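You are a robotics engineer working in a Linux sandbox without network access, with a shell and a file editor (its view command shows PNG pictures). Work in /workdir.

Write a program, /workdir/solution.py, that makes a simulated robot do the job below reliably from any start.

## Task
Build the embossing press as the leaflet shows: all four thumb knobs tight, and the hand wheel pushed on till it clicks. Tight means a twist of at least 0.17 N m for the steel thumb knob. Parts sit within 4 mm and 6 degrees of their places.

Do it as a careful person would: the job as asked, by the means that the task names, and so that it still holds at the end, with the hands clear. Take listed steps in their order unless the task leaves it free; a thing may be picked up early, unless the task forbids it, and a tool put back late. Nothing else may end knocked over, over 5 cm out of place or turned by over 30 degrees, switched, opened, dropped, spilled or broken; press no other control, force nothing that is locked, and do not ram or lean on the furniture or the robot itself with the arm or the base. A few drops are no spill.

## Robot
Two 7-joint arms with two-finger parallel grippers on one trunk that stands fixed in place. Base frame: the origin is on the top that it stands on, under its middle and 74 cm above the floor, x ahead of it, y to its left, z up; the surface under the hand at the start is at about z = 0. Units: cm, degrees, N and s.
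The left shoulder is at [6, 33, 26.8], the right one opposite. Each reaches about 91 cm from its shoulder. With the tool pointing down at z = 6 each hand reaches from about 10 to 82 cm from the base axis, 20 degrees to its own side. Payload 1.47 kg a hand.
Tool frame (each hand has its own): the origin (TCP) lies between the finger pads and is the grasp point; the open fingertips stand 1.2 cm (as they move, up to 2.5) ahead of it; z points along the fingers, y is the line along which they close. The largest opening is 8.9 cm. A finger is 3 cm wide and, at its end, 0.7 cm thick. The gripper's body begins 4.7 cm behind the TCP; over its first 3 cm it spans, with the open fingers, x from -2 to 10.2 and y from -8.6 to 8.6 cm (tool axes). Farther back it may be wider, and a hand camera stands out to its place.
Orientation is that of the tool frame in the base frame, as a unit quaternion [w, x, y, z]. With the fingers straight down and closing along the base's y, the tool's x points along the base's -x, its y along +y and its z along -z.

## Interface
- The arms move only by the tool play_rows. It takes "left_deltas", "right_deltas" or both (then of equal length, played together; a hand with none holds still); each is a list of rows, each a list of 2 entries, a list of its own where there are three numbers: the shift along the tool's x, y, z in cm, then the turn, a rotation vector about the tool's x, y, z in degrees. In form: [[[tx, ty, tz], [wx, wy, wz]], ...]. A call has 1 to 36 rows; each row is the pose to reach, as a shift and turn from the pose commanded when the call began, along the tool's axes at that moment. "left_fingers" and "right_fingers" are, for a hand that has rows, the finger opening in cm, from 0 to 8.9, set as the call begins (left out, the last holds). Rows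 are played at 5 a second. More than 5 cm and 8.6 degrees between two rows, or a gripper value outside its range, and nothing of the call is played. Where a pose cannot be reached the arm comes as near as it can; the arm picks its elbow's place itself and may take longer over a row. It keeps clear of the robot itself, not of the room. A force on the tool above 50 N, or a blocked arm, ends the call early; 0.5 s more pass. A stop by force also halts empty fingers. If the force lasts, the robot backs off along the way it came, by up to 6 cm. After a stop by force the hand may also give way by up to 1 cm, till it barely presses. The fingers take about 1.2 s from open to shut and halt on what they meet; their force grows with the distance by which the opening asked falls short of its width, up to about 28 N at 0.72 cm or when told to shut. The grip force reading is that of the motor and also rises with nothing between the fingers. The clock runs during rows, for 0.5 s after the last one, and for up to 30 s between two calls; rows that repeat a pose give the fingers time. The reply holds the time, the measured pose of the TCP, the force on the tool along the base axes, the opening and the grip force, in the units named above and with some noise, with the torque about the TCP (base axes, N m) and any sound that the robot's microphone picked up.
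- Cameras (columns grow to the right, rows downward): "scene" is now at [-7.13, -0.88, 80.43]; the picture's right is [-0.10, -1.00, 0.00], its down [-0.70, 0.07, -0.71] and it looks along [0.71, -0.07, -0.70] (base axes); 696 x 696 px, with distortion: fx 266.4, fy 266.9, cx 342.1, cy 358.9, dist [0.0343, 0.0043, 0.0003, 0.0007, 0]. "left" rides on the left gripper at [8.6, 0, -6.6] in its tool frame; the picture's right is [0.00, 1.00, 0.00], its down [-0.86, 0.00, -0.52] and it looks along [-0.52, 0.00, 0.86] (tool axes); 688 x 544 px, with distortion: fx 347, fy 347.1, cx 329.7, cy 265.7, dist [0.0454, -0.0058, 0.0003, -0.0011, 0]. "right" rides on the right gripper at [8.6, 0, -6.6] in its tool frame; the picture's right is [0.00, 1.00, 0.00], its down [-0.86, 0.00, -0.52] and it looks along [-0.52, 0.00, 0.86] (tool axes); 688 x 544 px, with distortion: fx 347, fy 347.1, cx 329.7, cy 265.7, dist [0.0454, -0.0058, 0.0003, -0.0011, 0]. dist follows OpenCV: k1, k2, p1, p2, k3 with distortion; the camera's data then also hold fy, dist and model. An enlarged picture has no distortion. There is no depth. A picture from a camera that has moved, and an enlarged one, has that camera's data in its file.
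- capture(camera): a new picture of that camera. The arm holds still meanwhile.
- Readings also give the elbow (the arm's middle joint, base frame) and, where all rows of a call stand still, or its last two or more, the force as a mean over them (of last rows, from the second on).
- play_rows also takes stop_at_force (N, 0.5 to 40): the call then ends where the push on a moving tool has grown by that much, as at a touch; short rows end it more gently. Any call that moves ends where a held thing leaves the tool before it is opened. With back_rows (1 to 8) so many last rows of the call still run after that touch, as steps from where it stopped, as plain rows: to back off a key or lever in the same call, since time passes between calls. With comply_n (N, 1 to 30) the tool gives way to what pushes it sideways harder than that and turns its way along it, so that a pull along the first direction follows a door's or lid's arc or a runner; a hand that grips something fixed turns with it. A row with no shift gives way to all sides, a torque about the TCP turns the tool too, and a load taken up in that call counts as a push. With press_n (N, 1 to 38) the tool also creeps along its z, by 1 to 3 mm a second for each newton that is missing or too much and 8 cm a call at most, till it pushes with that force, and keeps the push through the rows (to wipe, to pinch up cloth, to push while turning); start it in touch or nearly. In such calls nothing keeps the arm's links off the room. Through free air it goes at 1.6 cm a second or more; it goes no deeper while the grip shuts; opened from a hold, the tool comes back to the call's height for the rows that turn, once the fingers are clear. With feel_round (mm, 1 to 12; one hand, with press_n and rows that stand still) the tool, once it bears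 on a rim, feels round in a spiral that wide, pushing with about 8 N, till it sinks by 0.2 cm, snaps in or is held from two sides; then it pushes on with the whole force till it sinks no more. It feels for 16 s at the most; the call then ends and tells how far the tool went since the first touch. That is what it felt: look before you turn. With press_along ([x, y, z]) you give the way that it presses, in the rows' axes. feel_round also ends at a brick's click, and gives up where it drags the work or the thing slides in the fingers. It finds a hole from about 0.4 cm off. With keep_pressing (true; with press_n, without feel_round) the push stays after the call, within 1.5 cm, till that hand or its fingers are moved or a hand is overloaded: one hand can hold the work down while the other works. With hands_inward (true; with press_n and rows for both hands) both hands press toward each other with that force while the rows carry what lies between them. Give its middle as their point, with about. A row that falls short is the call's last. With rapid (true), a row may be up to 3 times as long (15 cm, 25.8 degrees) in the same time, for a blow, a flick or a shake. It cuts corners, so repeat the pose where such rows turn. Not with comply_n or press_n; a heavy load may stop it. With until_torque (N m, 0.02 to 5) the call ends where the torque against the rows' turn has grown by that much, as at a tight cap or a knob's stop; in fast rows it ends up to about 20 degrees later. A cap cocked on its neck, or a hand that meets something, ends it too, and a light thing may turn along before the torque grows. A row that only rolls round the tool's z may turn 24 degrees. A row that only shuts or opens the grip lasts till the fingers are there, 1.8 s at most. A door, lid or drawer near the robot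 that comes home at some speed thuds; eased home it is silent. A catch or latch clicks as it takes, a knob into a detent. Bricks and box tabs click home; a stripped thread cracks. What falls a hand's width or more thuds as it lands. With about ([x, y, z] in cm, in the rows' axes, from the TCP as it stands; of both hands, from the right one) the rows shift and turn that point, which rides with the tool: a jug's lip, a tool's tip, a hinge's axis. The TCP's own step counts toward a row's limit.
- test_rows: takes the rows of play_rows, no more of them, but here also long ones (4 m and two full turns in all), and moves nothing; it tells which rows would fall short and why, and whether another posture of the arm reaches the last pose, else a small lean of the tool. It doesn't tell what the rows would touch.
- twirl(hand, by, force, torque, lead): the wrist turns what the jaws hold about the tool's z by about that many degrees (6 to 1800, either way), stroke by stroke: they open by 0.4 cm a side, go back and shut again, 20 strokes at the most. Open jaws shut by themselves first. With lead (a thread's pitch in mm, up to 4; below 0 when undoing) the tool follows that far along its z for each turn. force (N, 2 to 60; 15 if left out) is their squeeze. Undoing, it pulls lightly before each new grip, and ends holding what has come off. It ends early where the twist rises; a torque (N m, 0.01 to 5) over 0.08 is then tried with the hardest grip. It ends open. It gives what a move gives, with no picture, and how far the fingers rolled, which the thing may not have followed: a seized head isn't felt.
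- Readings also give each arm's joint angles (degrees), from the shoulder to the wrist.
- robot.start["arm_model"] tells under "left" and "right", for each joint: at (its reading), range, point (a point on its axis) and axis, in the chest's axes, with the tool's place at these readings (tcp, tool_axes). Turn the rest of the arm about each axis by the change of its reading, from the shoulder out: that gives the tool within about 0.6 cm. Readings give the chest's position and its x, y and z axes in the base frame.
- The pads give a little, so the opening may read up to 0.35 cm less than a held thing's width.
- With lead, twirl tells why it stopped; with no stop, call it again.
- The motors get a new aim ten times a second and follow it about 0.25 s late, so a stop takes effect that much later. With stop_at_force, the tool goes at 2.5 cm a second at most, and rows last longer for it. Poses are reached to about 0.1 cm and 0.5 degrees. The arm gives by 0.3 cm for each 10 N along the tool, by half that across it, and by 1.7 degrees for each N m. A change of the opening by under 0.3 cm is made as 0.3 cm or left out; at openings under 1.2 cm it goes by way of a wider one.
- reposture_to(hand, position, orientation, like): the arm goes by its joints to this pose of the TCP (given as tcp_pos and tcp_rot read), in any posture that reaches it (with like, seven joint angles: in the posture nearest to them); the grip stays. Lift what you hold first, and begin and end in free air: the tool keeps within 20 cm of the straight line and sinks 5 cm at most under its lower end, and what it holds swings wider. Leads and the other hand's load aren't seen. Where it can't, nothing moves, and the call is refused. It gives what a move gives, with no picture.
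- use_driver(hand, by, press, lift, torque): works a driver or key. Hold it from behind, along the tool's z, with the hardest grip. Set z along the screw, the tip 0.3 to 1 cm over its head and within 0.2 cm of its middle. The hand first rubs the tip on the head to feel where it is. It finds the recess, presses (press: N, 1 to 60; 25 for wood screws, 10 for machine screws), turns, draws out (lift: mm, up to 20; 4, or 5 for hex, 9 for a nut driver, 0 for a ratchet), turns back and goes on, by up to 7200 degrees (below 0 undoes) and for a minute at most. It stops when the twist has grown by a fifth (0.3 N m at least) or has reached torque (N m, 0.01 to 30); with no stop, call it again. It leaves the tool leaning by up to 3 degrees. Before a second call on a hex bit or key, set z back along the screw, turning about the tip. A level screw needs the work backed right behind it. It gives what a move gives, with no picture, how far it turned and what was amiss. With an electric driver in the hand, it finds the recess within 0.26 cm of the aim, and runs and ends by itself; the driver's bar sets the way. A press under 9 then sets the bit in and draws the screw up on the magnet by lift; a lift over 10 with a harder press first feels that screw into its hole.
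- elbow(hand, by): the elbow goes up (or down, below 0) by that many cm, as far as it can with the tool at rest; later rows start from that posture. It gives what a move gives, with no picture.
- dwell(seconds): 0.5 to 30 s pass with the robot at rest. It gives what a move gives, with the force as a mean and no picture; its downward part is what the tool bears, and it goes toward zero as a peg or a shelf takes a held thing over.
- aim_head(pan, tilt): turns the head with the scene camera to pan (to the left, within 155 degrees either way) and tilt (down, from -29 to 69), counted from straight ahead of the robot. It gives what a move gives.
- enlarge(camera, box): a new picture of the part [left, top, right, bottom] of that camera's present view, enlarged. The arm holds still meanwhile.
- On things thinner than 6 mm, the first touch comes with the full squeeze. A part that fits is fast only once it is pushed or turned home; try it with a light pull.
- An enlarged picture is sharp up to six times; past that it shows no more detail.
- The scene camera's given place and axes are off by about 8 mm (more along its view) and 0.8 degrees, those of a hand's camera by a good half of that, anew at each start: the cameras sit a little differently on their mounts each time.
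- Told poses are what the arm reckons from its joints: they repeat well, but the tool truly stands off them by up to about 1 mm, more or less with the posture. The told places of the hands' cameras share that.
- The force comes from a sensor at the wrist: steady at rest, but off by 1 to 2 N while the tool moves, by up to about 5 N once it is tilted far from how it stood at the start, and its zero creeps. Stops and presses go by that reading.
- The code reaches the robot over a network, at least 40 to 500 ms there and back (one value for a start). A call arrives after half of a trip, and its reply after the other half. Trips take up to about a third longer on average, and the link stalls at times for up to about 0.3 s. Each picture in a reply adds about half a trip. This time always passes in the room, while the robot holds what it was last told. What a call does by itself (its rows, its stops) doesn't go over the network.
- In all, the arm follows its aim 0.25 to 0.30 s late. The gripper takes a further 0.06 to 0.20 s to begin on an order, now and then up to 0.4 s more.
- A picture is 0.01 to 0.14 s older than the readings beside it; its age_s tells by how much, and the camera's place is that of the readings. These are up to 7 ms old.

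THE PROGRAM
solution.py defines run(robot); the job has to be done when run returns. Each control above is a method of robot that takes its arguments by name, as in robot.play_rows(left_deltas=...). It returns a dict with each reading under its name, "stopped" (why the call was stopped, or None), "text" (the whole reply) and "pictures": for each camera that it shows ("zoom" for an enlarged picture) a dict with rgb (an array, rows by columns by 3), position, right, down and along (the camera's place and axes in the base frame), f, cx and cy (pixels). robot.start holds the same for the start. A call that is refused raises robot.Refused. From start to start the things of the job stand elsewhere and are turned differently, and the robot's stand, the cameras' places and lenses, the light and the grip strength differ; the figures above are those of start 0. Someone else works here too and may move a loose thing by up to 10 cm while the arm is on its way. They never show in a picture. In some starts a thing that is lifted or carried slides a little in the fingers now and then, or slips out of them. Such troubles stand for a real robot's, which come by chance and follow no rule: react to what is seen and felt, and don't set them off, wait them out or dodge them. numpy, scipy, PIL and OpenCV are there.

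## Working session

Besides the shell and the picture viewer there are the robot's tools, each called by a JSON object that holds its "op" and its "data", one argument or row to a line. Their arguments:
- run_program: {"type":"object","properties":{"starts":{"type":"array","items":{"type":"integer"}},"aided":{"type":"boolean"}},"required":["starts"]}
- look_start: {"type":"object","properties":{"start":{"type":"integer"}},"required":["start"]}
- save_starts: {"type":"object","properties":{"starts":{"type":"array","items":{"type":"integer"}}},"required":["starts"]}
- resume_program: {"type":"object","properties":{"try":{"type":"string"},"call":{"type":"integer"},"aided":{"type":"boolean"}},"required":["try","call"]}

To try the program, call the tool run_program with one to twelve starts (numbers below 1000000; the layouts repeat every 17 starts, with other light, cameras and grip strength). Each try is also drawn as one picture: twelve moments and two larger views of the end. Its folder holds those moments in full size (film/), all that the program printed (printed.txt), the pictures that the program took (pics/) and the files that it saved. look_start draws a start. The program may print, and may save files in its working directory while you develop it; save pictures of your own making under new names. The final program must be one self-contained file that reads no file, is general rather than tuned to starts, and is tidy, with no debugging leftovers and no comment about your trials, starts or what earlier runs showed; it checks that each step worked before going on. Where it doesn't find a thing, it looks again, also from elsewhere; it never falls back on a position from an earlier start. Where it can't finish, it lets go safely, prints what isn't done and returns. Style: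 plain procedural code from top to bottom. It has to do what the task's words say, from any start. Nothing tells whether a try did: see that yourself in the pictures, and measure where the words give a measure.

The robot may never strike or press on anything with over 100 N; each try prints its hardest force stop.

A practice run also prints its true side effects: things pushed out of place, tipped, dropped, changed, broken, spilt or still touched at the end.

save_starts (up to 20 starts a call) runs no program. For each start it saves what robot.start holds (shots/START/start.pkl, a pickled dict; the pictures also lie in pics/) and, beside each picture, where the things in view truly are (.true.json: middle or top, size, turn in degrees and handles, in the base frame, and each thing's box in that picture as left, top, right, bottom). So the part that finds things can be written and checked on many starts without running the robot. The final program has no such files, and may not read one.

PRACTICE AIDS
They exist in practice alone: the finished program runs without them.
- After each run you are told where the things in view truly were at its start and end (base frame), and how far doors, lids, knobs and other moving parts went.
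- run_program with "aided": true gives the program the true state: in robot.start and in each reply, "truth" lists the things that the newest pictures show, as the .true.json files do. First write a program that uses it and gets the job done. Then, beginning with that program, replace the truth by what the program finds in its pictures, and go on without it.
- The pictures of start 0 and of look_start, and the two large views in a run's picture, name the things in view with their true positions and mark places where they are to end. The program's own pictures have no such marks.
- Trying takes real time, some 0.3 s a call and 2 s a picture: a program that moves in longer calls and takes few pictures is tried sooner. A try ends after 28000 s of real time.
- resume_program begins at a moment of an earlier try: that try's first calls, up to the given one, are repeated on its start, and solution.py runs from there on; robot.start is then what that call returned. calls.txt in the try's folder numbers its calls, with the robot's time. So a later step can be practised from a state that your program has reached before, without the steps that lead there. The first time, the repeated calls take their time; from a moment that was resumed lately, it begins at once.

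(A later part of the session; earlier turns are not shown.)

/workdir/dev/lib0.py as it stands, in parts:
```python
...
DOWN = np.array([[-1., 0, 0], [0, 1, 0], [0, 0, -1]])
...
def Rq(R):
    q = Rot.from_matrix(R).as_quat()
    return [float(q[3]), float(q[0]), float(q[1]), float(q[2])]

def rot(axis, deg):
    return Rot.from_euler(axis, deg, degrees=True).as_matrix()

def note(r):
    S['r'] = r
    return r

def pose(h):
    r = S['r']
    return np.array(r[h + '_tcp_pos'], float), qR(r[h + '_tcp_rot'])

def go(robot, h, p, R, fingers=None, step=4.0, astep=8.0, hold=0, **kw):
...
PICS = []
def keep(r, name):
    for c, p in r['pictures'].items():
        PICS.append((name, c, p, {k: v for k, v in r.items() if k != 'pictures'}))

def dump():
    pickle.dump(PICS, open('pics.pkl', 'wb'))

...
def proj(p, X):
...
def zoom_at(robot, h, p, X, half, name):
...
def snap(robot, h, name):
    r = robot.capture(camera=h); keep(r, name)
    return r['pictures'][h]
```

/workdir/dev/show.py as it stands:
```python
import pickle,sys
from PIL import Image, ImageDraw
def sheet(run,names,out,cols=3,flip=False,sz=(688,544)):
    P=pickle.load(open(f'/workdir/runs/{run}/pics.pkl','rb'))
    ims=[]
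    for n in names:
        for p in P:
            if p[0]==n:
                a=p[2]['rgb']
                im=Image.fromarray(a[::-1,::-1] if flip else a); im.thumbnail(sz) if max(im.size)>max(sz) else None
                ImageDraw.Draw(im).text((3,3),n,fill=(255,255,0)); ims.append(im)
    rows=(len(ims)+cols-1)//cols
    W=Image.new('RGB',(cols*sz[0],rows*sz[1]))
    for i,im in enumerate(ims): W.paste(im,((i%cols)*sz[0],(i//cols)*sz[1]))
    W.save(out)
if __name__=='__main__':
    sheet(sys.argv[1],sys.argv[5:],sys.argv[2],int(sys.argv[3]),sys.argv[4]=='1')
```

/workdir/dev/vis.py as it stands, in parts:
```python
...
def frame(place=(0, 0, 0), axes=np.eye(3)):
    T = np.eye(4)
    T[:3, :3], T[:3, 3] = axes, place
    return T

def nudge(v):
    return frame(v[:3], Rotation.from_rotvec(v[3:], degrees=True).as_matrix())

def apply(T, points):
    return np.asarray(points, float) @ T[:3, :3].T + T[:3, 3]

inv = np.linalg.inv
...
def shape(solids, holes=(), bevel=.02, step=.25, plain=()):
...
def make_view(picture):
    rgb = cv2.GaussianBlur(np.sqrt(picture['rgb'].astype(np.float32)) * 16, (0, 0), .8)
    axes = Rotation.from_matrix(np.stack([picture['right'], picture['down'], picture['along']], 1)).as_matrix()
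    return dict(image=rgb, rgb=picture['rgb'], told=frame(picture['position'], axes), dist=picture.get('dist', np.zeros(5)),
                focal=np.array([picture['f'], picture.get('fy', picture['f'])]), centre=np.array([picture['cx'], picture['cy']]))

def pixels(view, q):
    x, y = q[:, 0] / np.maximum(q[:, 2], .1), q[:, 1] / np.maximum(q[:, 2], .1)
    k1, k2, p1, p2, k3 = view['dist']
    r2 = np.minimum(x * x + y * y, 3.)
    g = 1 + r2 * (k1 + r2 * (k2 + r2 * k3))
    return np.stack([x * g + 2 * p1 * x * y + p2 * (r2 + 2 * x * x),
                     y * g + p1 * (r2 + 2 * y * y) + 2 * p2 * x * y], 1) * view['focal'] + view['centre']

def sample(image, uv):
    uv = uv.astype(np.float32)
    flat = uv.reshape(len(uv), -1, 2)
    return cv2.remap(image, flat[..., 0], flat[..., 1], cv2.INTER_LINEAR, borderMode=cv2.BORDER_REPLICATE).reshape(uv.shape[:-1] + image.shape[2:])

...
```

```bash
cd /workdir/dev; cat > m2.py <<'EOF'
from vis import *
import pickle
np.set_printoptions(precision=2,suppress=True)
P=pickle.load(open('/workdir/runs/005_start0/pics.pkl','rb')); cal=pickle.load(open('cal005.pkl','rb'))
V={};cur=None
for p in P:
    if p[1]!='zoom': cur=p[1]
    v=make_view(p[2]); v['cam']=v['told']@nudge(cal[cur]); V[p[0]]=v
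def ray(n,u,w,flip=True):
    v=V[n]; H,W=v['rgb'].shape[:2]
    if flip: u,w=W-1-u%688,H-1-w%544
    q=(np.array([u,w])-v['centre'])/v['focal']
    if v['dist'][0]:
        q0=q.copy()
        for i in range(20): q=q+(np.array([u,w])-pixels(v,np.array([[q[0],q[1],1]]))[0])/v['focal']
    d=v['cam'][:3,:3]@[q[0],q[1],1]; return v['cam'][:3,3],d/np.linalg.norm(d)
def tri(name,*obs):
    A=np.zeros((3,3));b=np.zeros(3);R=[ray(*o) for o in obs]
    for o,d in R: M=np.eye(3)-np.outer(d,d);A+=M;b+=M@o
    x=np.linalg.solve(A,b); print(name,x,np.array([np.linalg.norm(np.cross(x-o,d)) for o,d in R]))
def on(name,ax,val,*obs):
    print(name,[ (lambda o,d:o+d*(val-o[ax])/d[ax])(*ray(*ob)) for ob in obs])
if __name__=='__main__':
    F,N='far_base','rnear_base'
    tri('post nR',(F,147,1139),(N,580,242)); tri('post fR',(F,124,1247),(N,546,82)); tri('post fL',(F,652,1249),(N,41,80))
    tri('pin nR',(F,306,1275),(N,378,376));tri('pin nL',(F,441,1275),(N,222,376));tri('pin fR',(F,300,1456),(N,373,151));tri('pin fL',(F,455,1456),(N,242,150))
    tri('g n',(F,97,1328),(N,595,293));tri('g f',(F,85,1391),(N,578,215))
    tri('c nR',(F,99,1259),(N,643,466));tri('c fR',(F,41,1546),(N,567,118));tri('c fL',(F,629,1549),(N,121,117))
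    tri('cleat n R',(F,293,1245),(N,400,506));tri('cleat n L',(F,380,1245),(N,286,506));tri('cleat f R',(F,279,1579),(N,384,100));tri('cleat f L',(F,391,1579),(N,303,100))
    tri('cleat R n',(F,54,1353),(N,636,316));tri('cleat R f',(F,38,1429),(N,614,225));tri('cleat L f',(F,634,1430),(N,73,225))
    tri('wheel',('far_wheel',300,41),('side_wheel',1255,1318)); 
    tri('wheel2',('far_wheel',300,41),('side_wheel',845,1318)); 
    on('side2 wheel',1,38.5,('side2_wheel',160,212),('side2_wheel',561,212),('side2_wheel',162,305),('side2_wheel',559,305))
    on('hub',2,1.5,('side2_wheel',360,437),('side2_wheel',268,402),('side2_wheel',455,402))
    on('notch tall',1,25.4,('side2_blocks',1008,156),('side2_blocks',1089,156),('side2_blocks',832,98),('side2_blocks',1266,98),('side2_blocks',1010,99),('side2_blocks',843,248))
    on('notch low',1,19.4,('side2_blocks',1000,533),('side2_blocks',1099,534),('side2_blocks',767,471),('side2_blocks',1334,472))
    on('hole tall',2,4.9,('side_blocks',1535,1319),('side_blocks',1601,1319),('side_blocks',1873,1319),('side_blocks',1940,1319))
    on('knob',2,3.2,('near_knob',943,787),('near_knob',1163,787),('near_knob',1015,787),('near_knob',1092,787),('near_knob',1052,692),('near_knob',1055,888))
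    on('knob low',0,44.26,('near_knob',1053,927),('near_knob',1055,888))
    on('bridge',2,2.3,('far_bridge',1447,768),('far_bridge',1479,768),('far_bridge',1957,769),('far_bridge',1462,891),('far_bridge',1994,891),('far_bridge',1426,916),('far_bridge',2037,916),('far_bridge',1429,746))
    on('bridge side',0,39.6,('far_bridge',1426,916),('far_bridge',1426,934))
    on('handle top',2,4.9,('far_bridge',1594,746),('far_bridge',1863,746),('far_bridge',1594,786),('far_bridge',1872,786))
    on('handle bot',2,2.3,('far_bridge',1595,845),('far_bridge',1860,845))
    on('table',0,59.8,('far_table',691,946),('far_table',1296,946),('far_table',1296,953))
    on('table',0,54.2,('rnear_table',1949,1415),('rnear_table',1947,1429))
    on('rail',2,5.9,('far_table',1276,678),('far_table',1302,678),('far_table',1260,915),('far_table',1294,915),('far_table',744,678),('far_table',770,678))
    on('rib',2,1.5,('rnear_table',1545,1464),('rnear_table',1902,1464))
    on('steel',2,3.9,('rnear_gears',273,1190),('rnear_gears',200,1123),('rnear_gears',200,1251),('rnear_gears',290,1158),('rnear_gears',290,1212),('rnear_ends',1066,1123),('rnear_ends',1066,1251),('rnear_ends',958,1162),('rnear_ends',958,1210),('rnear_gears',398,1099),('rnear_gears',440,1099))
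    on('rubber',2,3.9,('rnear_gears',272,1453),('rnear_gears',272,1615),('rnear_gears',290,1499),('rnear_gears',290,1566),('rnear_ends',1064,1453),('rnear_ends',1064,1613),('rnear_ends',856,1501),('rnear_ends',856,1564),('rnear_gears',418,1431),('rnear_gears',471,1431))
    on('guard',1,-33.1,('r270_guard',820,1207),('r270_guard',1188,1207),('r270_guard',848,1226),('r270_guard',1161,1226),('r270_guard',868,1528),('r270_guard',889,1528))
    on('guard in',2,1.5,('r270_guard',893,1471),('r270_guard',1122,1471))
    on('wall',2,0,('farA',0,0,False))
EOF
python3 m2.py
```

```text
post nR [39.02 -4.62 12.11] [0.07 0.07]
post fR [44.18 -4.62 12.2 ] [0. 0.]
post fL [44.18 10.89 12.24] [0.01 0.01]
pin nR [36.97  0.37  4.32] [0.01 0.01]
pin nL [36.95  5.94  4.33] [0.04 0.04]
pin fR [46.11  0.33  4.33] [0.01 0.01]
pin fL [46.12  5.94  4.38] [0.02 0.02]
g n [39.96 -7.91  4.33] [0.05 0.05]
g f [43.16 -7.89  4.33] [0.04 0.04]
c nR [34.25 -9.03  2.65] [0.05 0.05]
c fR [48.9  -9.03  2.59] [0.03 0.03]
c fL [48.92 12.24  2.57] [0.02 0.02]
cleat n R [33.01 -0.37  2.38] [0.03 0.03]
cleat n L [33.    3.61  2.4 ] [0.03 0.03]
cleat f R [50.07 -0.38  2.35] [0. 0.]
cleat f L [50.06  3.6   2.36] [0.02 0.02]
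cleat R n [ 39.6  -10.17   2.42] [0.03 0.03]
cleat R f [ 43.52 -10.15   2.41] [0.03 0.03]
cleat L f [43.47 13.4   2.42] [0.04 0.04]
wheel [55.93 34.94  9.03] [1.77 1.77]
wheel2 [52.32 37.72  4.4 ] [0.03 0.03]
side2 wheel [array([52.27, 38.5 ,  3.95]), array([57.98, 38.5 ,  3.96]), array([52.25, 38.5 ,  2.44]), array([58.01, 38.5 ,  2.44])]
hub [array([55.11, 36.47,  1.5 ]), array([53.81, 37.38,  1.5 ]), array([56.47, 37.38,  1.5 ])]
notch tall [array([54.37, 25.4 ,  3.68]), array([55.74, 25.4 ,  3.68]), array([51.48, 25.4 ,  4.92]), array([58.63, 25.4 ,  4.92]), array([54.41, 25.4 ,  4.9 ]), array([51.47, 25.4 ,  1.6 ])]
notch low [array([54.37, 19.4 ,  2.97]), array([55.66, 19.4 ,  2.95]), array([51.45, 19.4 ,  4.16]), array([58.6 , 19.4 ,  4.14])]
hole tall [array([51.91, 26.52,  4.9 ]), array([52.93, 26.51,  4.9 ]), array([57.12, 26.51,  4.9 ]), array([58.15, 26.51,  4.9 ])]
knob [array([45.73, 30.92,  3.2 ]), array([45.74, 28.4 ,  3.2 ]), array([45.74, 30.1 ,  3.2 ]), array([45.74, 29.22,  3.2 ]), array([47.  , 29.65,  3.2 ]), array([44.47, 29.66,  3.2 ])]
knob low [array([44.26, 29.67,  2.61]), array([44.26, 29.68,  3.68])]
bridge [array([33.41, 17.19,  2.3 ]), array([33.4, 18.2,  2.3]), array([33.38, 33.31,  2.3 ]), array([38.59, 17.65,  2.3 ]), array([38.54, 33.33,  2.3 ]), array([39.56, 16.61,  2.3 ]), array([39.51, 34.37,  2.3 ]), array([32.4 , 16.61,  2.3 ])]
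bridge side [array([39.6 , 16.61,  2.34]), array([39.6 , 16.59,  1.56])]
handle top [array([35.39, 21.47,  4.9 ]), array([35.35, 29.27,  4.9 ]), array([37.03, 21.37,  4.9 ]), array([37.  , 29.25,  4.9 ])]
handle bot [array([36.72, 21.67,  2.3 ]), array([36.69, 29.68,  2.3 ])]
table [array([59.8 ,  4.05,  5.58]), array([59.8 , 15.29,  5.45]), array([59.8 , 15.23,  4.73])]
table [array([ 54.2 , -11.39,   5.02]), array([ 54.2 , -11.27,   4.62])]
rail [array([54.65, 14.65,  5.9 ]), array([54.65, 15.18,  5.9 ]), array([59.33, 14.63,  5.9 ]), array([59.33, 15.26,  5.9 ]), array([54.64,  3.72,  5.9 ]), array([54.64,  4.26,  5.9 ])]
rib [array([55.96, -1.49,  1.5 ]), array([55.99, -9.45,  1.5 ])]
steel [array([ 44.01, -31.06,   3.9 ]), array([ 45.6 , -29.49,   3.9 ]), array([ 42.64, -29.55,   3.9 ]), array([ 44.76, -31.44,   3.9 ]), array([ 43.51, -31.41,   3.9 ]), array([ 45.64, -18.06,   3.9 ]), array([ 42.66, -18.08,   3.9 ]), array([ 44.69, -15.74,   3.9 ]), array([ 43.57, -15.8 ,   3.9 ]), array([ 46.21, -33.84,   3.9 ]), array([ 46.21, -34.77,   3.9 ])]
rubber [array([ 38.58, -30.98,   3.9 ]), array([ 35.78, -30.95,   3.9 ]), array([ 37.75, -31.3 ,   3.9 ]), array([ 36.59, -31.28,   3.9 ]), array([ 38.57, -18.07,   3.9 ]), array([ 35.79, -18.1 ,   3.9 ]), array([ 37.69, -14.21,   3.9 ]), array([ 36.59, -14.31,   3.9 ]), array([ 39.  , -33.76,   3.9 ]), array([ 39.  , -34.77,   3.9 ])]
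guard [array([ 57.56, -33.1 ,   9.56]), array([ 52.42, -33.1 ,   9.57]), array([ 57.2, -33.1,   9.2]), array([ 52.77, -33.1 ,   9.22]), array([ 57.61, -33.1 ,   1.62]), array([ 57.21, -33.1 ,   1.62])]
guard in [array([ 57.22, -34.51,   1.5 ]), array([ 52.81, -34.52,   1.5 ])]
wall [array([66.47, 51.78, -0.  ])]
```

```bash
cd /workdir/dev; cat > e3.py <<'EOF'

def fing(robot, h, w):
    p, R = pose(h)
    return note(robot.play_rows(**{h + '_deltas': [[[0, 0, 0], [0, 0, 0]]] * 3, h + '_fingers': w}))

def run(robot):
    note(robot.start)
    try:
        r = note(robot.reposture_to(hand='right', position=[42, -36, 35], orientation=Rq(rot('z', -90) @ DOWN), like=[0, -10, 0, 110, 0, 80, -90]))
        print(r['text'])
        r = note(robot.reposture_to(hand='left', position=[42, 25, 35], orientation=Rq(rot('z', 90) @ DOWN), like=[0, -10, 0, 110, 0, 80, -90]))
        print(r['text'])
    except robot.Refused as e:
        print('refused', e)
        return
    r = note(robot.aim_head(pan=0, tilt=38))
    r = robot.capture(camera='scene'); keep(r, 'scene'); sp = r['pictures']['scene']
    T = np.array([36, 3, 42.])
    for yaw, ws in ((90, (8.9, 2.2)), (180, (8.9, 5.6, 2.8, 0))):
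        R = rot('y', 38) @ rot('z', yaw) @ DOWN
        r = go(robot, 'left', T, R, hold=2)
        for w in ws:
            r = fing(robot, 'left', w)
            print(yaw, w, r['left_gripper_width'], r['left_grip_force'], r['left_tcp_pos'], r['left_joint angles'], r['t'])
            c = T - 6 * R[:, 2] + (3 * R[:, 0] if yaw == 90 else 0)
            u = proj(sp, c)
            z = robot.enlarge(camera='scene', box=[int(u[0] - 60), int(u[1] - 60), int(u[0] + 60), int(u[1] + 60)])
            PICS.append(('g%d_%g' % (yaw, w), 'zoom', z['pictures']['zoom'], r))
    R = rot('z', 180) @ DOWN
    go(robot, 'left', [44, 12, 16], R, hold=2)
    for w in (8.9, 5.6, 2.8, 0):
        r = fing(robot, 'left', w)
        p = snap(robot, 'left', 'own%g' % w)
        print(w, r['left_gripper_width'])
    fing(robot, 'left', 8.9)
    c = np.array(robot.start['truth'][0]['centre']) - [55, -16.5, 2.8]
    zoom_at(robot, 'left', p, c + [44.2, 10.9, 11.4], 1.5, 'thread')
    dump()
EOF
cat lib0.py e3.py > ../solution.py
```

```text
(no output)
```

{"op": "run_program", "data": {
  "starts": [0],
  "aided": true
}}

```text
start 0: the program ran to its end; ended at 37 s after 29 calls; force stops 0; side effects: none; picture: runs/006_start0/film.png
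truly, at the start (base frame, cm): lower bearing block middle [55.0, -16.5, 2.8], turned 90.0 degrees; tall bearing block middle [55.0, -22.5, 3.2], turned 90.0 degrees; pressure block middle [55.0, -28.5, 2.1], turned 90.0 degrees; feed table middle [57.0, -5.5, 3.7], turned 90.0 degrees; lower bearing block middle [55.0, 20.5, 2.8], turned 90.0 degrees; tall bearing block middle [55.0, 26.5, 3.2], turned 90.0 degrees; pressure block middle [55.0, 32.5, 2.1], turned 90.0 degrees; feed table middle [57.0, 9.5, 3.7], turned 90.0 degrees; steel roller middle [44.1, -25.2, 3.9], turned 180.0 degrees; rubber roller middle [37.1, -24.4, 3.9], turned 180.0 degrees; press bridge middle [36.0, 25.5, 3.2], turned 90.0 degrees; gear guard middle [55.0, -34.5, 5.5], turned 90.0 degrees; steel thumb knob middle [45.5, 18.5, 2.4], turned 90.0 degrees; steel thumb knob middle [45.5, 24.1, 2.4], turned 90.0 degrees; steel thumb knob middle [45.5, 29.7, 2.4], turned 90.0 degrees; steel thumb knob middle [45.5, 35.3, 2.4], turned 90.0 degrees
truly, at the end (base frame, cm): lower bearing block middle [55.0, -16.5, 2.8], turned 90.0 degrees; tall bearing block middle [55.0, -22.5, 3.2], turned 90.0 degrees; pressure block middle [55.0, -28.5, 2.1], turned 90.0 degrees; feed table middle [57.0, -5.5, 3.7], turned 90.0 degrees; lower bearing block middle [55.0, 20.5, 2.8], turned 90.0 degrees; tall bearing block middle [55.0, 26.5, 3.2], turned 90.0 degrees; pressure block middle [55.0, 32.5, 2.1], turned 90.0 degrees; feed table middle [57.0, 9.5, 3.7], turned 90.0 degrees; steel roller middle [44.1, -25.2, 3.9], turned 180.0 degrees; rubber roller middle [37.1, -24.4, 3.9], turned 180.0 degrees; press bridge middle [36.0, 25.5, 3.2], turned 90.0 degrees; gear guard middle [55.0, -34.5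, 5.5], turned 90.0 degrees; steel thumb knob middle [45.5, 18.5, 2.4], turned 90.0 degrees; steel thumb knob middle [45.5, 24.1, 2.4], turned 90.0 degrees; steel thumb knob middle [45.5, 29.7, 2.4], turned 90.0 degrees; steel thumb knob middle [45.5, 35.3, 2.4], turned 90.0 degrees
t: 1.9
left_tcp_pos: [44.02, 25.64, 28.99]
left_tcp_rot: [0.0, 0.0, 1.0, 0.0]
left_wrist_force: [-0.2, 0.0, 0.0]
left_ft_torque: [0.01, -0.03, 0.0]
left_gripper_width: 8.88
left_grip_force: 0.0
left_joint angles: [72.8, -30.6, -50.0, 123.7, -23.5, 78.1, -147.9]
left_elbow: [6.31, 45.61, 53.72]
right_tcp_pos: [41.98, -36.03, 35.06]
right_tcp_rot: [0.0, 0.707, 0.707, 0.001]
right_wrist_force: [0.3, -0.2, 0.1]
right_ft_torque: [0.02, 0.04, 0.0]
right_gripper_width: 8.88
right_grip_force: 0.1
right_joint angles: [-3.6, -22.7, -1.0, 119.1, -0.3, 83.5, -94.5]
right_elbow: [-0.39, -32.71, 55.91]
chest position: [-0.02, 0.01, 26.8]
chest axes: [[1.0, -0.0001, 0.0], [0.0001, 1.0, 0.0], [0.0, 0.0, 1.0]]
head pan, tilt: [-5.7, 44.6]
t: 4.1
left_tcp_pos: [42.06, 24.96, 35.03]
left_tcp_rot: [-0.001, -0.706, 0.708, -0.001]
left_wrist_force: [-0.4, 0.2, 0.4]
left_ft_torque: [-0.03, -0.06, 0.0]
left_gripper_width: 8.88
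left_grip_force: 0.1
left_joint angles: [7.8, -21.0, 3.8, 117.7, 1.5, 83.3, -79.0]
left_elbow: [0.4, 33.4, 56.0]
right_tcp_pos: [41.99, -35.99, 35.03]
right_tcp_rot: [0.001, 0.706, 0.708, 0.001]
right_wrist_force: [0.4, 0.1, 0.0]
right_ft_torque: [-0.01, 0.05, 0.0]
right_gripper_width: 8.88
right_grip_force: 0.1
right_joint angles: [-3.5, -22.6, -1.0, 119.1, -0.4, 83.4, -94.5]
right_elbow: [-0.39, -32.71, 55.91]
chest position: [-0.02, 0.01, 26.8]
chest axes: [[1.0, 0.0, 0.0], [0.0, 1.0, 0.0], [0.0, 0.0, 1.0]]
head pan, tilt: [-5.7, 44.6]
90 8.9 8.88 0.2 [35.95, 3.01, 41.91] [19.8, 20.0, 16.7, 63.3, 20.3, 127.0, -44.9] 8.9
90 2.2 2.24 0.1 [35.95, 3.01, 41.9] [19.8, 20.0, 16.7, 63.3, 20.3, 127.0, -44.9] 11.3
180 8.9 8.88 0.1 [36.04, 3.04, 42.05] [27.8, 20.1, 5.1, 62.1, 23.3, 128.7, 42.9] 17.2
180 5.6 5.6 0.1 [36.04, 3.04, 42.04] [27.8, 20.1, 5.1, 62.2, 23.3, 128.6, 42.9] 19.2
180 2.8 2.8 0.1 [36.04, 3.04, 42.04] [27.8, 20.1, 5.1, 62.2, 23.3, 128.6, 42.9] 21.2
180 0 0.0 22.8 [36.04, 3.04, 42.03] [27.8, 20.1, 5.1, 62.2, 23.3, 128.6, 42.9] 23.3
8.9 8.88
5.6 5.6
2.8 2.8
0 0.0
```

```bash
cd /workdir; python3 dev/show.py 006_start0 v/a.png 3 0 g90_8.9 g90_2.2 g180_8.9 g180_5.6 g180_2.8 g180_0; python3 dev/show.py 006_start0 v/b.png 3 0 own8.9 own2.8 thread
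```

```text
(no output)
```

View /workdir/v/a.png

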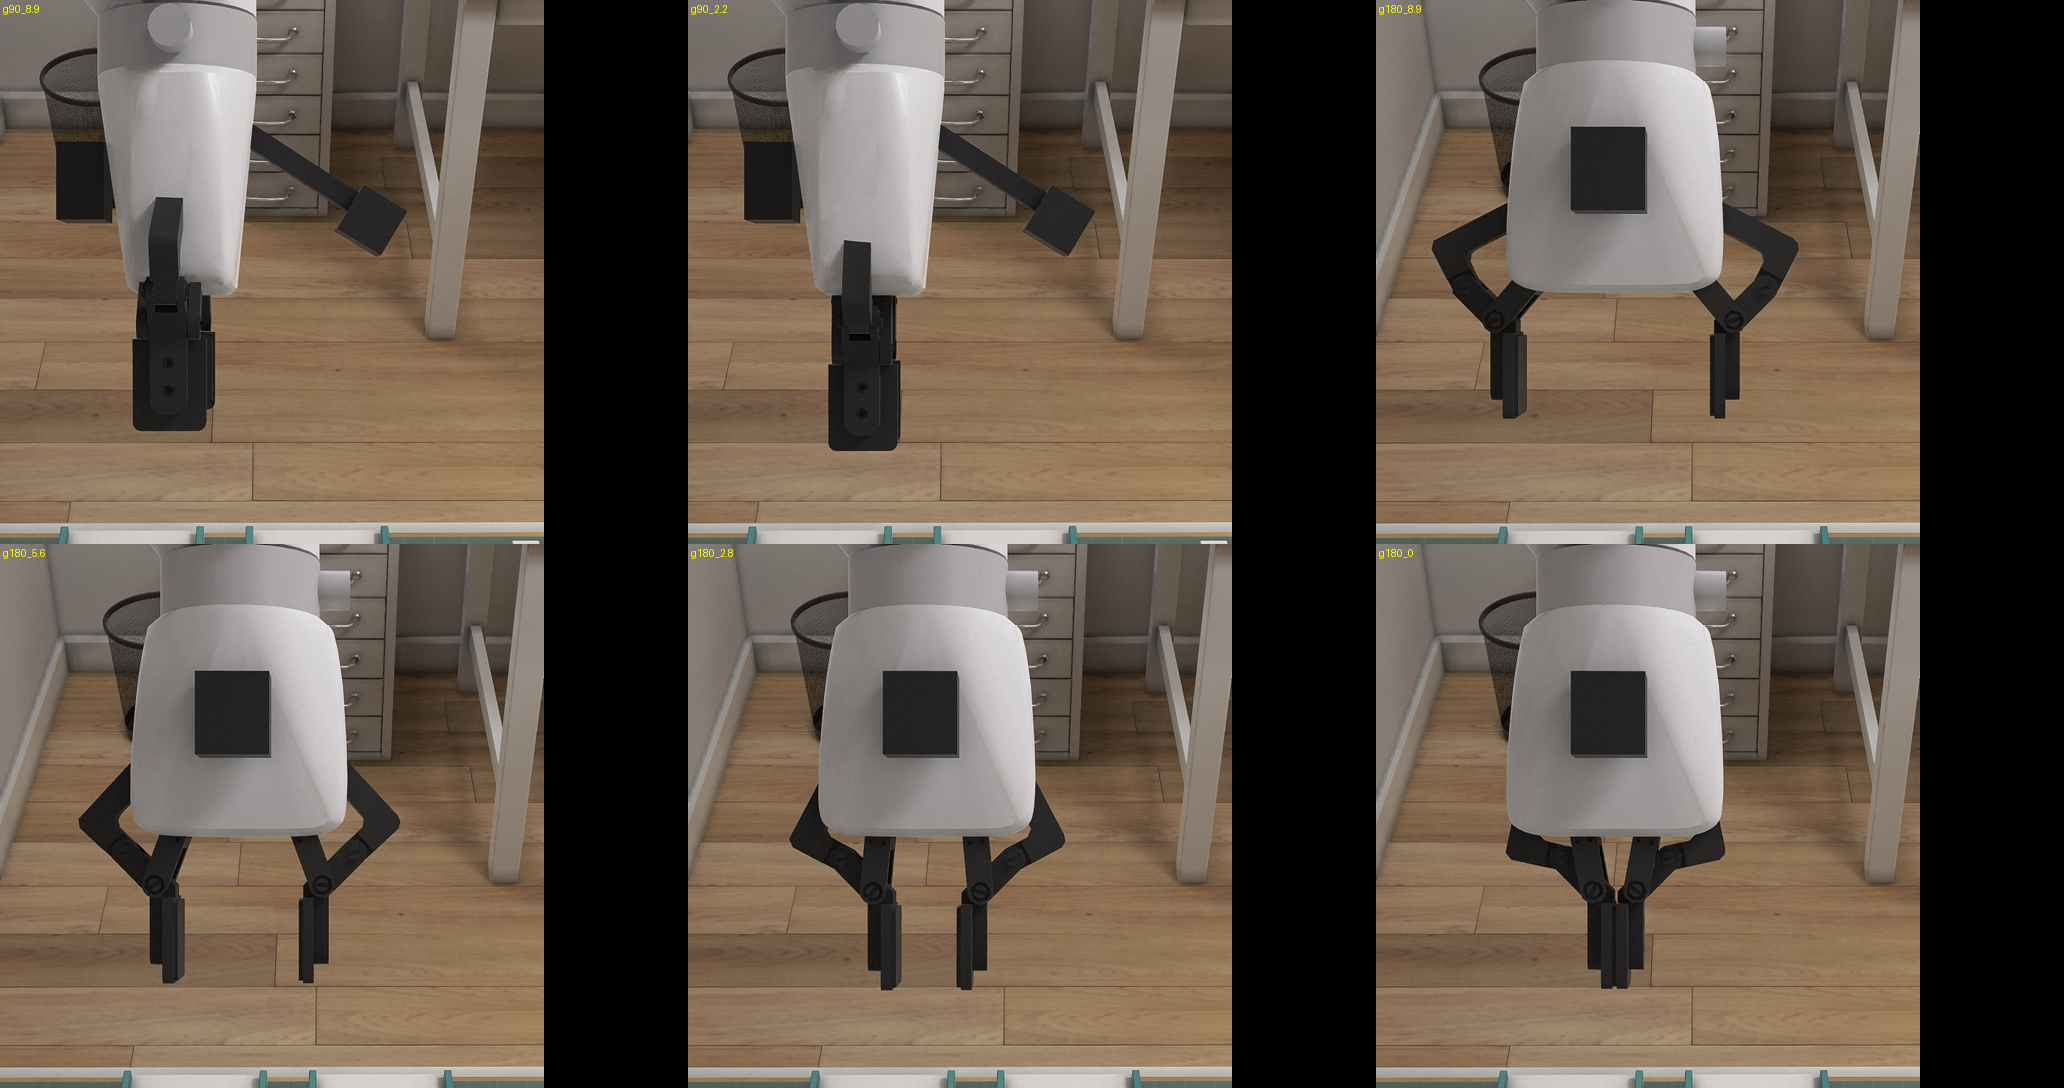

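View /workdir/v/b.png

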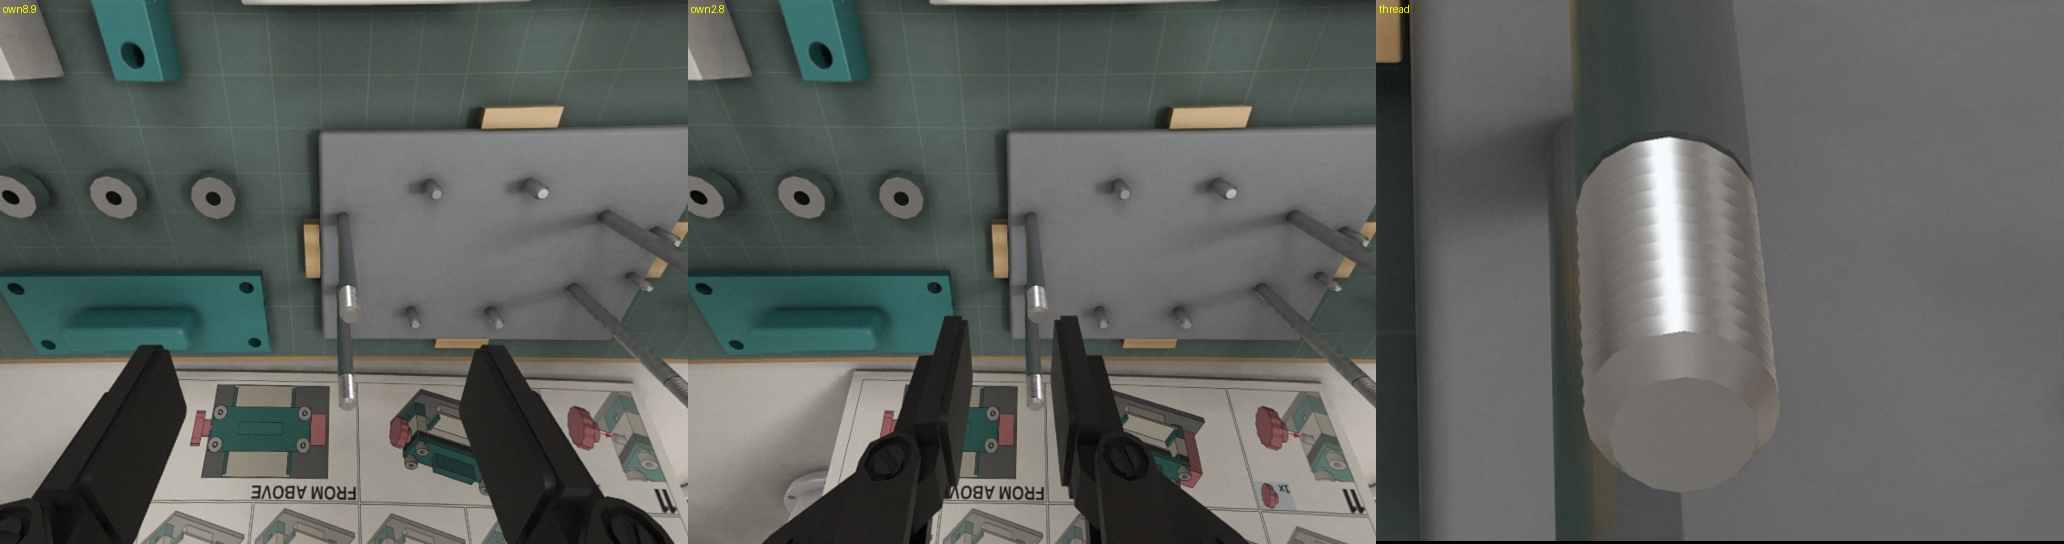

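```bash
cd /workdir/dev; cat > m3.py <<'EOF'
from vis import *
import pickle,json
np.set_printoptions(precision=2,suppress=True,linewidth=200)
for s in range(17):
    d=pickle.load(open(f'/workdir/shots/{s}/start.pkl','rb'))
    off=json.load(open(f'/workdir/shots/{s}/pics/000_scene.true.json'))['things'][0]['centre'][1]+16.5
    for h,pts in (('left',dict(mat=(41.5,27,1.5),mat2=(49.5,23,1.5),teal=(38,25.5,2.3),white=(53.8,26.5,4.9),black=(55,32.5,2.7),pink=(55,38.5,4),knob=(44.7,24.1,3.2))),('right',dict(mat=(40.5,-12,1.5),base=(41.5,0,2.7),wood=(41.5,-9.7,2.4),white=(57,-5.5,5),rub=(37.1,-24,5.3),pink=(55,-34.5,9.5)))):
        v=make_view(d['pictures'][h]); o=[]
        ref=None
        for k,p in pts.items():
            u=pixels(v,apply(inv(v['told']),[np.add(p,(0,off,0))]))
            c=sample(cv2.blur(v['rgb'],(3,3)).astype(np.float32),u[None])[0,0]+1
            f=np.log([c[0]/c[1],c[2]/c[1],c[1]])
            if ref is None: ref=f; o.append(f'{k} {c.astype(int)} {f[:2]}')
            else: o.append(f'{k} {f-ref}')
        if s%2==0: print(s,h[0],' '.join(o))
from PIL import Image
W=Image.new('RGB',(1392,464))
for i,s in enumerate((9,4,12)):
    d=pickle.load(open(f'/workdir/shots/{s}/start.pkl','rb'))
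    v=make_view(d['pictures']['scene']); im=v['rgb'].copy()
    for y in range(-80,90,10):
        for x in range(-20,70,10):
            u=pixels(v,apply(inv(v['told']),[(x,y,0.)]))[0]
            cv2.circle(im,(int(u[0]),int(u[1])),2,(255,0,0) if y%50==0 else (0,0,255),-1)
    W.paste(Image.fromarray(im[200:664,0:464]),(i*464,0))
W.save('/workdir/v/a.png')
EOF
python3 m3.py
```

```text
0 l mat [76 88 82] [-0.16 -0.07] mat2 [ 0.   -0.01  0.01] teal [-0.38  0.03 -0.11] white [0.18 0.03 0.76] black [ 0.18  0.1  -0.54] pink [0.56 0.12 0.29] knob [0.19 0.04 0.25]
0 r mat [84 95 86] [-0.12 -0.09] base [0.15 0.09 0.22] wood [ 0.29 -0.17  0.44] white [0.17 0.04 0.76] rub [ 0.18  0.07 -0.52] pink [0.51 0.12 0.39]
2 l mat [ 89 101  88] [-0.12 -0.13] mat2 [ 0.   -0.    0.08] teal [-0.39  0.03 -0.11] white [0.18 0.03 0.83] black [ 0.17  0.08 -0.37] pink [0.53 0.11 0.38] knob [0.16 0.04 0.31]
2 r mat [ 98 110 100] [-0.12 -0.1 ] base [0.14 0.07 0.19] wood [ 0.27 -0.17  0.46] white [0.16 0.05 0.73] rub [ 0.16  0.1  -0.53] pink [0.47 0.12 0.45]
4 l mat [ 95 115 105] [-0.19 -0.09] mat2 [ 0.01 -0.02  0.  ] teal [-0.4   0.04 -0.15] white [0.19 0.04 0.8 ] black [ 0.17  0.06 -0.47] pink [0.54 0.11 0.36] knob [0.16 0.03 0.28]
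4 r mat [224 220 207] [ 0.02 -0.06] base [ 0.01 -0.   -0.03] wood [ 0.01 -0.   -0.03] white [-0.   -0.01 -0.03] rub [-0.17 -0.02 -0.73] pink [ 0.27  0.09 -0.23]
6 l mat [61 70 63] [-0.13 -0.11] mat2 [0.02 0.02 0.05] teal [-0.36  0.06 -0.09] white [0.2  0.05 0.91] black [ 0.21  0.12 -0.36] pink [0.58 0.14 0.48] knob [0.19 0.07 0.58]
6 r mat [ 89 105  98] [-0.16 -0.07] base [0.16 0.11 0.21] wood [ 0.31 -0.19  0.45] white [0.18 0.05 0.74] rub [ 0.17  0.1  -0.53] pink [0.51 0.12 0.4 ]
8 l mat [ 82 101  98] [-0.21 -0.04] mat2 [ 0.    0.   -0.01] teal [-0.44  0.04 -0.15] white [0.18 0.03 0.76] black [ 0.16  0.07 -0.53] pink [0.56 0.13 0.28] knob [0.18 0.04 0.35]
8 r mat [76 87 82] [-0.14 -0.06] base [0.16 0.07 0.08] wood [ 0.3  -0.2   0.51] white [0.18 0.04 0.79] rub [ 0.16  0.08 -0.52] pink [0.53 0.12 0.42]
10 l mat [ 86 103  93] [-0.17 -0.1 ] mat2 [ 0.01 -0.    0.08] teal [-0.35  0.05 -0.17] white [0.19 0.03 0.83] black [ 0.18  0.07 -0.4 ] pink [0.54 0.1  0.4 ] knob [0.18 0.05 0.46]
10 r mat [ 95 109 102] [-0.14 -0.07] base [0.14 0.08 0.2 ] wood [ 0.3  -0.18  0.52] white [0.18 0.05 0.76] rub [ 0.17  0.08 -0.51] pink [0.47 0.11 0.45]
12 l mat [63 68 56] [-0.08 -0.18] mat2 [0.01 0.02 0.12] teal [-0.34  0.05 -0.15] white [0.18 0.06 0.95] black [ 0.19  0.08 -0.22] pink [0.55 0.13 0.5 ] knob [0.2  0.06 0.44]
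12 r mat [85 93 81] [-0.09 -0.13] base [0.15 0.08 0.18] wood [ 0.31 -0.25  0.41] white [0.16 0.03 0.75] rub [ 0.14  0.06 -0.57] pink [0.48 0.11 0.44]
14 l mat [72 87 79] [-0.19 -0.1 ] mat2 [0.01 0.01 0.05] teal [-0.38  0.05 -0.01] white [ 0.2  -0.   -0.02] black [ 0.17  0.11 -0.23] pink [0.53 0.13 0.44] knob [0.16 0.07 0.05]
14 r mat [104 119 105] [-0.14 -0.13] base [0.15 0.1  0.12] wood [ 0.28 -0.14  0.47] white [0.17 0.07 0.68] rub [ 0.17  0.11 -0.52] pink [0.52 0.13 0.36]
16 l mat [73 89 80] [-0.19 -0.1 ] mat2 [0.01 0.02 0.05] teal [-0.4   0.04 -0.17] white [0.19 0.05 0.82] black [ 0.19  0.1  -0.3 ] pink [0.53 0.11 0.37] knob [ 0.06  0.01 -0.52]
16 r mat [ 87 102  92] [-0.16 -0.1 ] base [0.14 0.08 0.22] wood [ 0.3  -0.2   0.44] white [0.17 0.05 0.75] rub [ 0.18  0.08 -0.62] pink [0.53 0.12 0.34]
```

View /workdir/v/a.png

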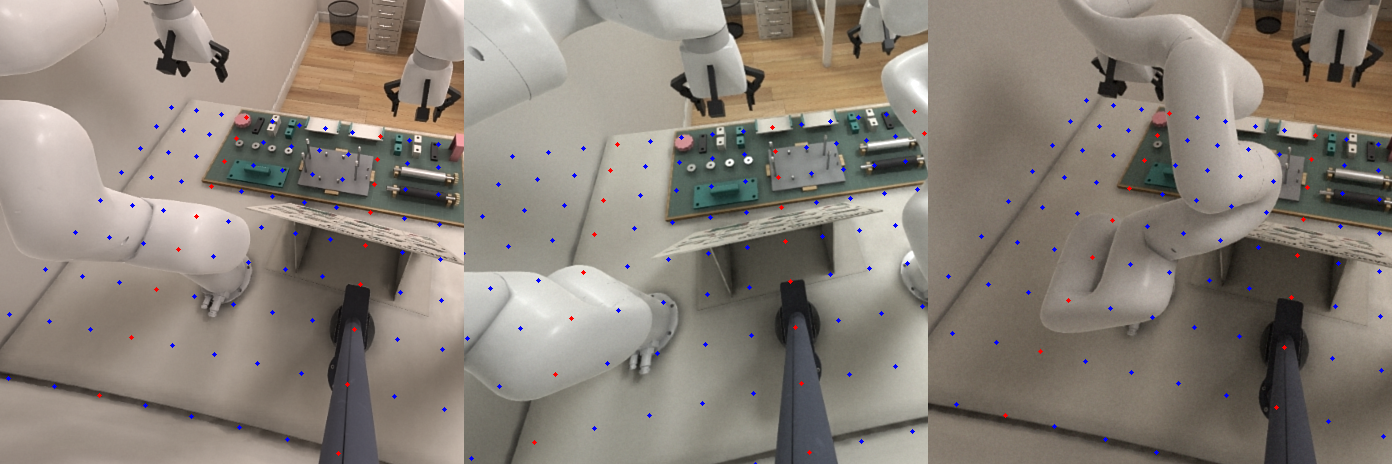

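```bash
cd /workdir/dev; python3 - <<'EOF'
from vis import *
import pickle
np.set_printoptions(precision=4,suppress=True,linewidth=200)
for s in range(0,17,3):
    d=pickle.load(open(f'/workdir/shots/{s}/start.pkl','rb'))
    for h in ('left','right'):
        v=make_view(d['pictures'][h]); m=d['arm_model'][h]
        R=np.array(d['chest axes']).T@np.array(m['tool_axes']).T
        M=inv(frame(d[h+'_tcp_pos'],R))@v['told']
        print(s,h,M[:3,3],Rotation.from_matrix(M[:3,:3]).as_euler('xyz',degrees=True),v['focal'],v['centre'],v['dist'][:2])
EOF
cat > e4.py <<'EOF'

def run(robot):
    note(robot.start)
    off = robot.start['truth'][0]['centre'][1] + 16.5
    home = {}
    for h, s in (('left', 1), ('right', -1)):
        R = rot('y', -20) @ rot('z', 180) @ DOWN
        try:
            r = note(robot.reposture_to(hand=h, position=[45, 26 * s, 34], orientation=Rq(R), like=[10, -10, 0, 110, 0, 70, 0]))
            print(h, r[h + '_joint angles'], r['t'], r['stopped'])
        except robot.Refused as e:
            print('refused', h, e)
    for h, s in (('left', 1), ('right', -1)):
        go(robot, h, [45, 26 * s, 34], R, hold=2)
        snap(robot, h, h + '_survey')
        go(robot, h, [42, 33 * s, 34], rot('z', 180) @ DOWN)
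    for h, s in (('left', 1), ('right', -1)):
        c = np.array([41.6, 3.1 + off, 22.7])
        for k, (yaw, tx, ty, dz) in enumerate(((180, 0, 0, 0), (90, 0, 0, 0), (180, 0, 0, 0), (270, 0, 0, 0), (180, 0, 0, 8), (180, 25, 0, 0), (180, -25, 0, 0), (180, 0, 20, 0), (180, 0, -20, 0), (180, 0, 0, -4))):
            Rt = rot('x', tx) @ rot('y', ty)
            R = Rt @ rot('z', yaw) @ DOWN
            p = c + [0, 0, dz - 20] + Rt @ [0, 0, 20]
            r = go(robot, h, p, R, hold=2)
            print(h, k, (np.array(r[h + '_tcp_pos']) - p).round(2), r[h + '_joint angles'], r[h + '_elbow'], r[h + '_wrist_force'])
            snap(robot, h, h + '_cal%d' % k)
        R = rot('z', 180) @ DOWN
        for k, d in enumerate((0.05, 0.05, -0.05, -0.05, 0.02, 0.02)):
            r = note(robot.play_rows(**{h + '_deltas': [[[d, d, d], [0, 0, 0]]] * 2}))
            print('  step', d, r[h + '_tcp_pos'], r[h + '_tcp_rot'])
        for k, q in enumerate(([55, 26.5 * s + 2 * (s < 0) * 2 + off, 14], [45.5, 27 * s + off, 14])):
            r = go(robot, h, q, R, hold=2)
            print(h, k, (np.array(r[h + '_tcp_pos']) - q).round(2), r[h + '_joint angles'], r[h + '_elbow'])
            snap(robot, h, h + '_part%d' % k)
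        go(robot, h, [42, 33 * s, 34], R)
    dump()
EOF
cat lib0.py e4.py > ../solution.py
```

```text
0 left [ 8.618  -0.0604 -6.6126] [-31.2113  -0.0683  89.899 ] [347.  347.1] [329.7 265.7] [ 0.0454 -0.0058]
0 right [ 8.6106  0.0439 -6.6291] [-31.2082  -0.0703  89.9074] [347.  347.1] [329.7 265.7] [ 0.0454 -0.0058]
3 left [ 8.6241  0.0653 -6.6177] [-31.1843   0.0284  90.0383] [347.  347.1] [329.7 265.7] [ 0.0454 -0.0058]
3 right [ 8.728   0.0124 -6.6195] [-31.1868   0.0263  90.052 ] [347.  347.1] [329.7 265.7] [ 0.0454 -0.0058]
6 left [ 8.6355  0.0736 -6.619 ] [-31.1049   0.0571  90.0394] [347.  347.1] [329.7 265.7] [ 0.0454 -0.0058]
6 right [ 8.7107  0.0133 -6.6291] [-31.1031   0.0581  90.0371] [347.  347.1] [329.7 265.7] [ 0.0454 -0.0058]
9 left [ 8.5534 -0.0124 -6.6314] [-31.1035  -0.1255  90.0093] [347.  347.1] [329.7 265.7] [ 0.0454 -0.0058]
9 right [ 8.6733  0.0658 -6.5957] [-31.0956  -0.1349  89.9948] [347.  347.1] [329.7 265.7] [ 0.0454 -0.0058]
12 left [ 8.5921 -0.054  -6.6132] [-31.1383  -0.0699  90.0738] [347.  347.1] [329.7 265.7] [ 0.0454 -0.0058]
12 right [ 8.6015  0.0342 -6.5912] [-31.1232  -0.0751  90.0747] [347.  347.1] [329.7 265.7] [ 0.0454 -0.0058]
15 left [ 8.7227  0.0253 -6.6096] [-31.2014   0.0593  89.9502] [347.  347.1] [329.7 265.7] [ 0.0454 -0.0058]
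15 right [ 8.6493 -0.085  -6.5908] [-31.2174   0.0412  89.9691] [347.  347.1] [329.7 265.7] [ 0.0454 -0.0058]
```

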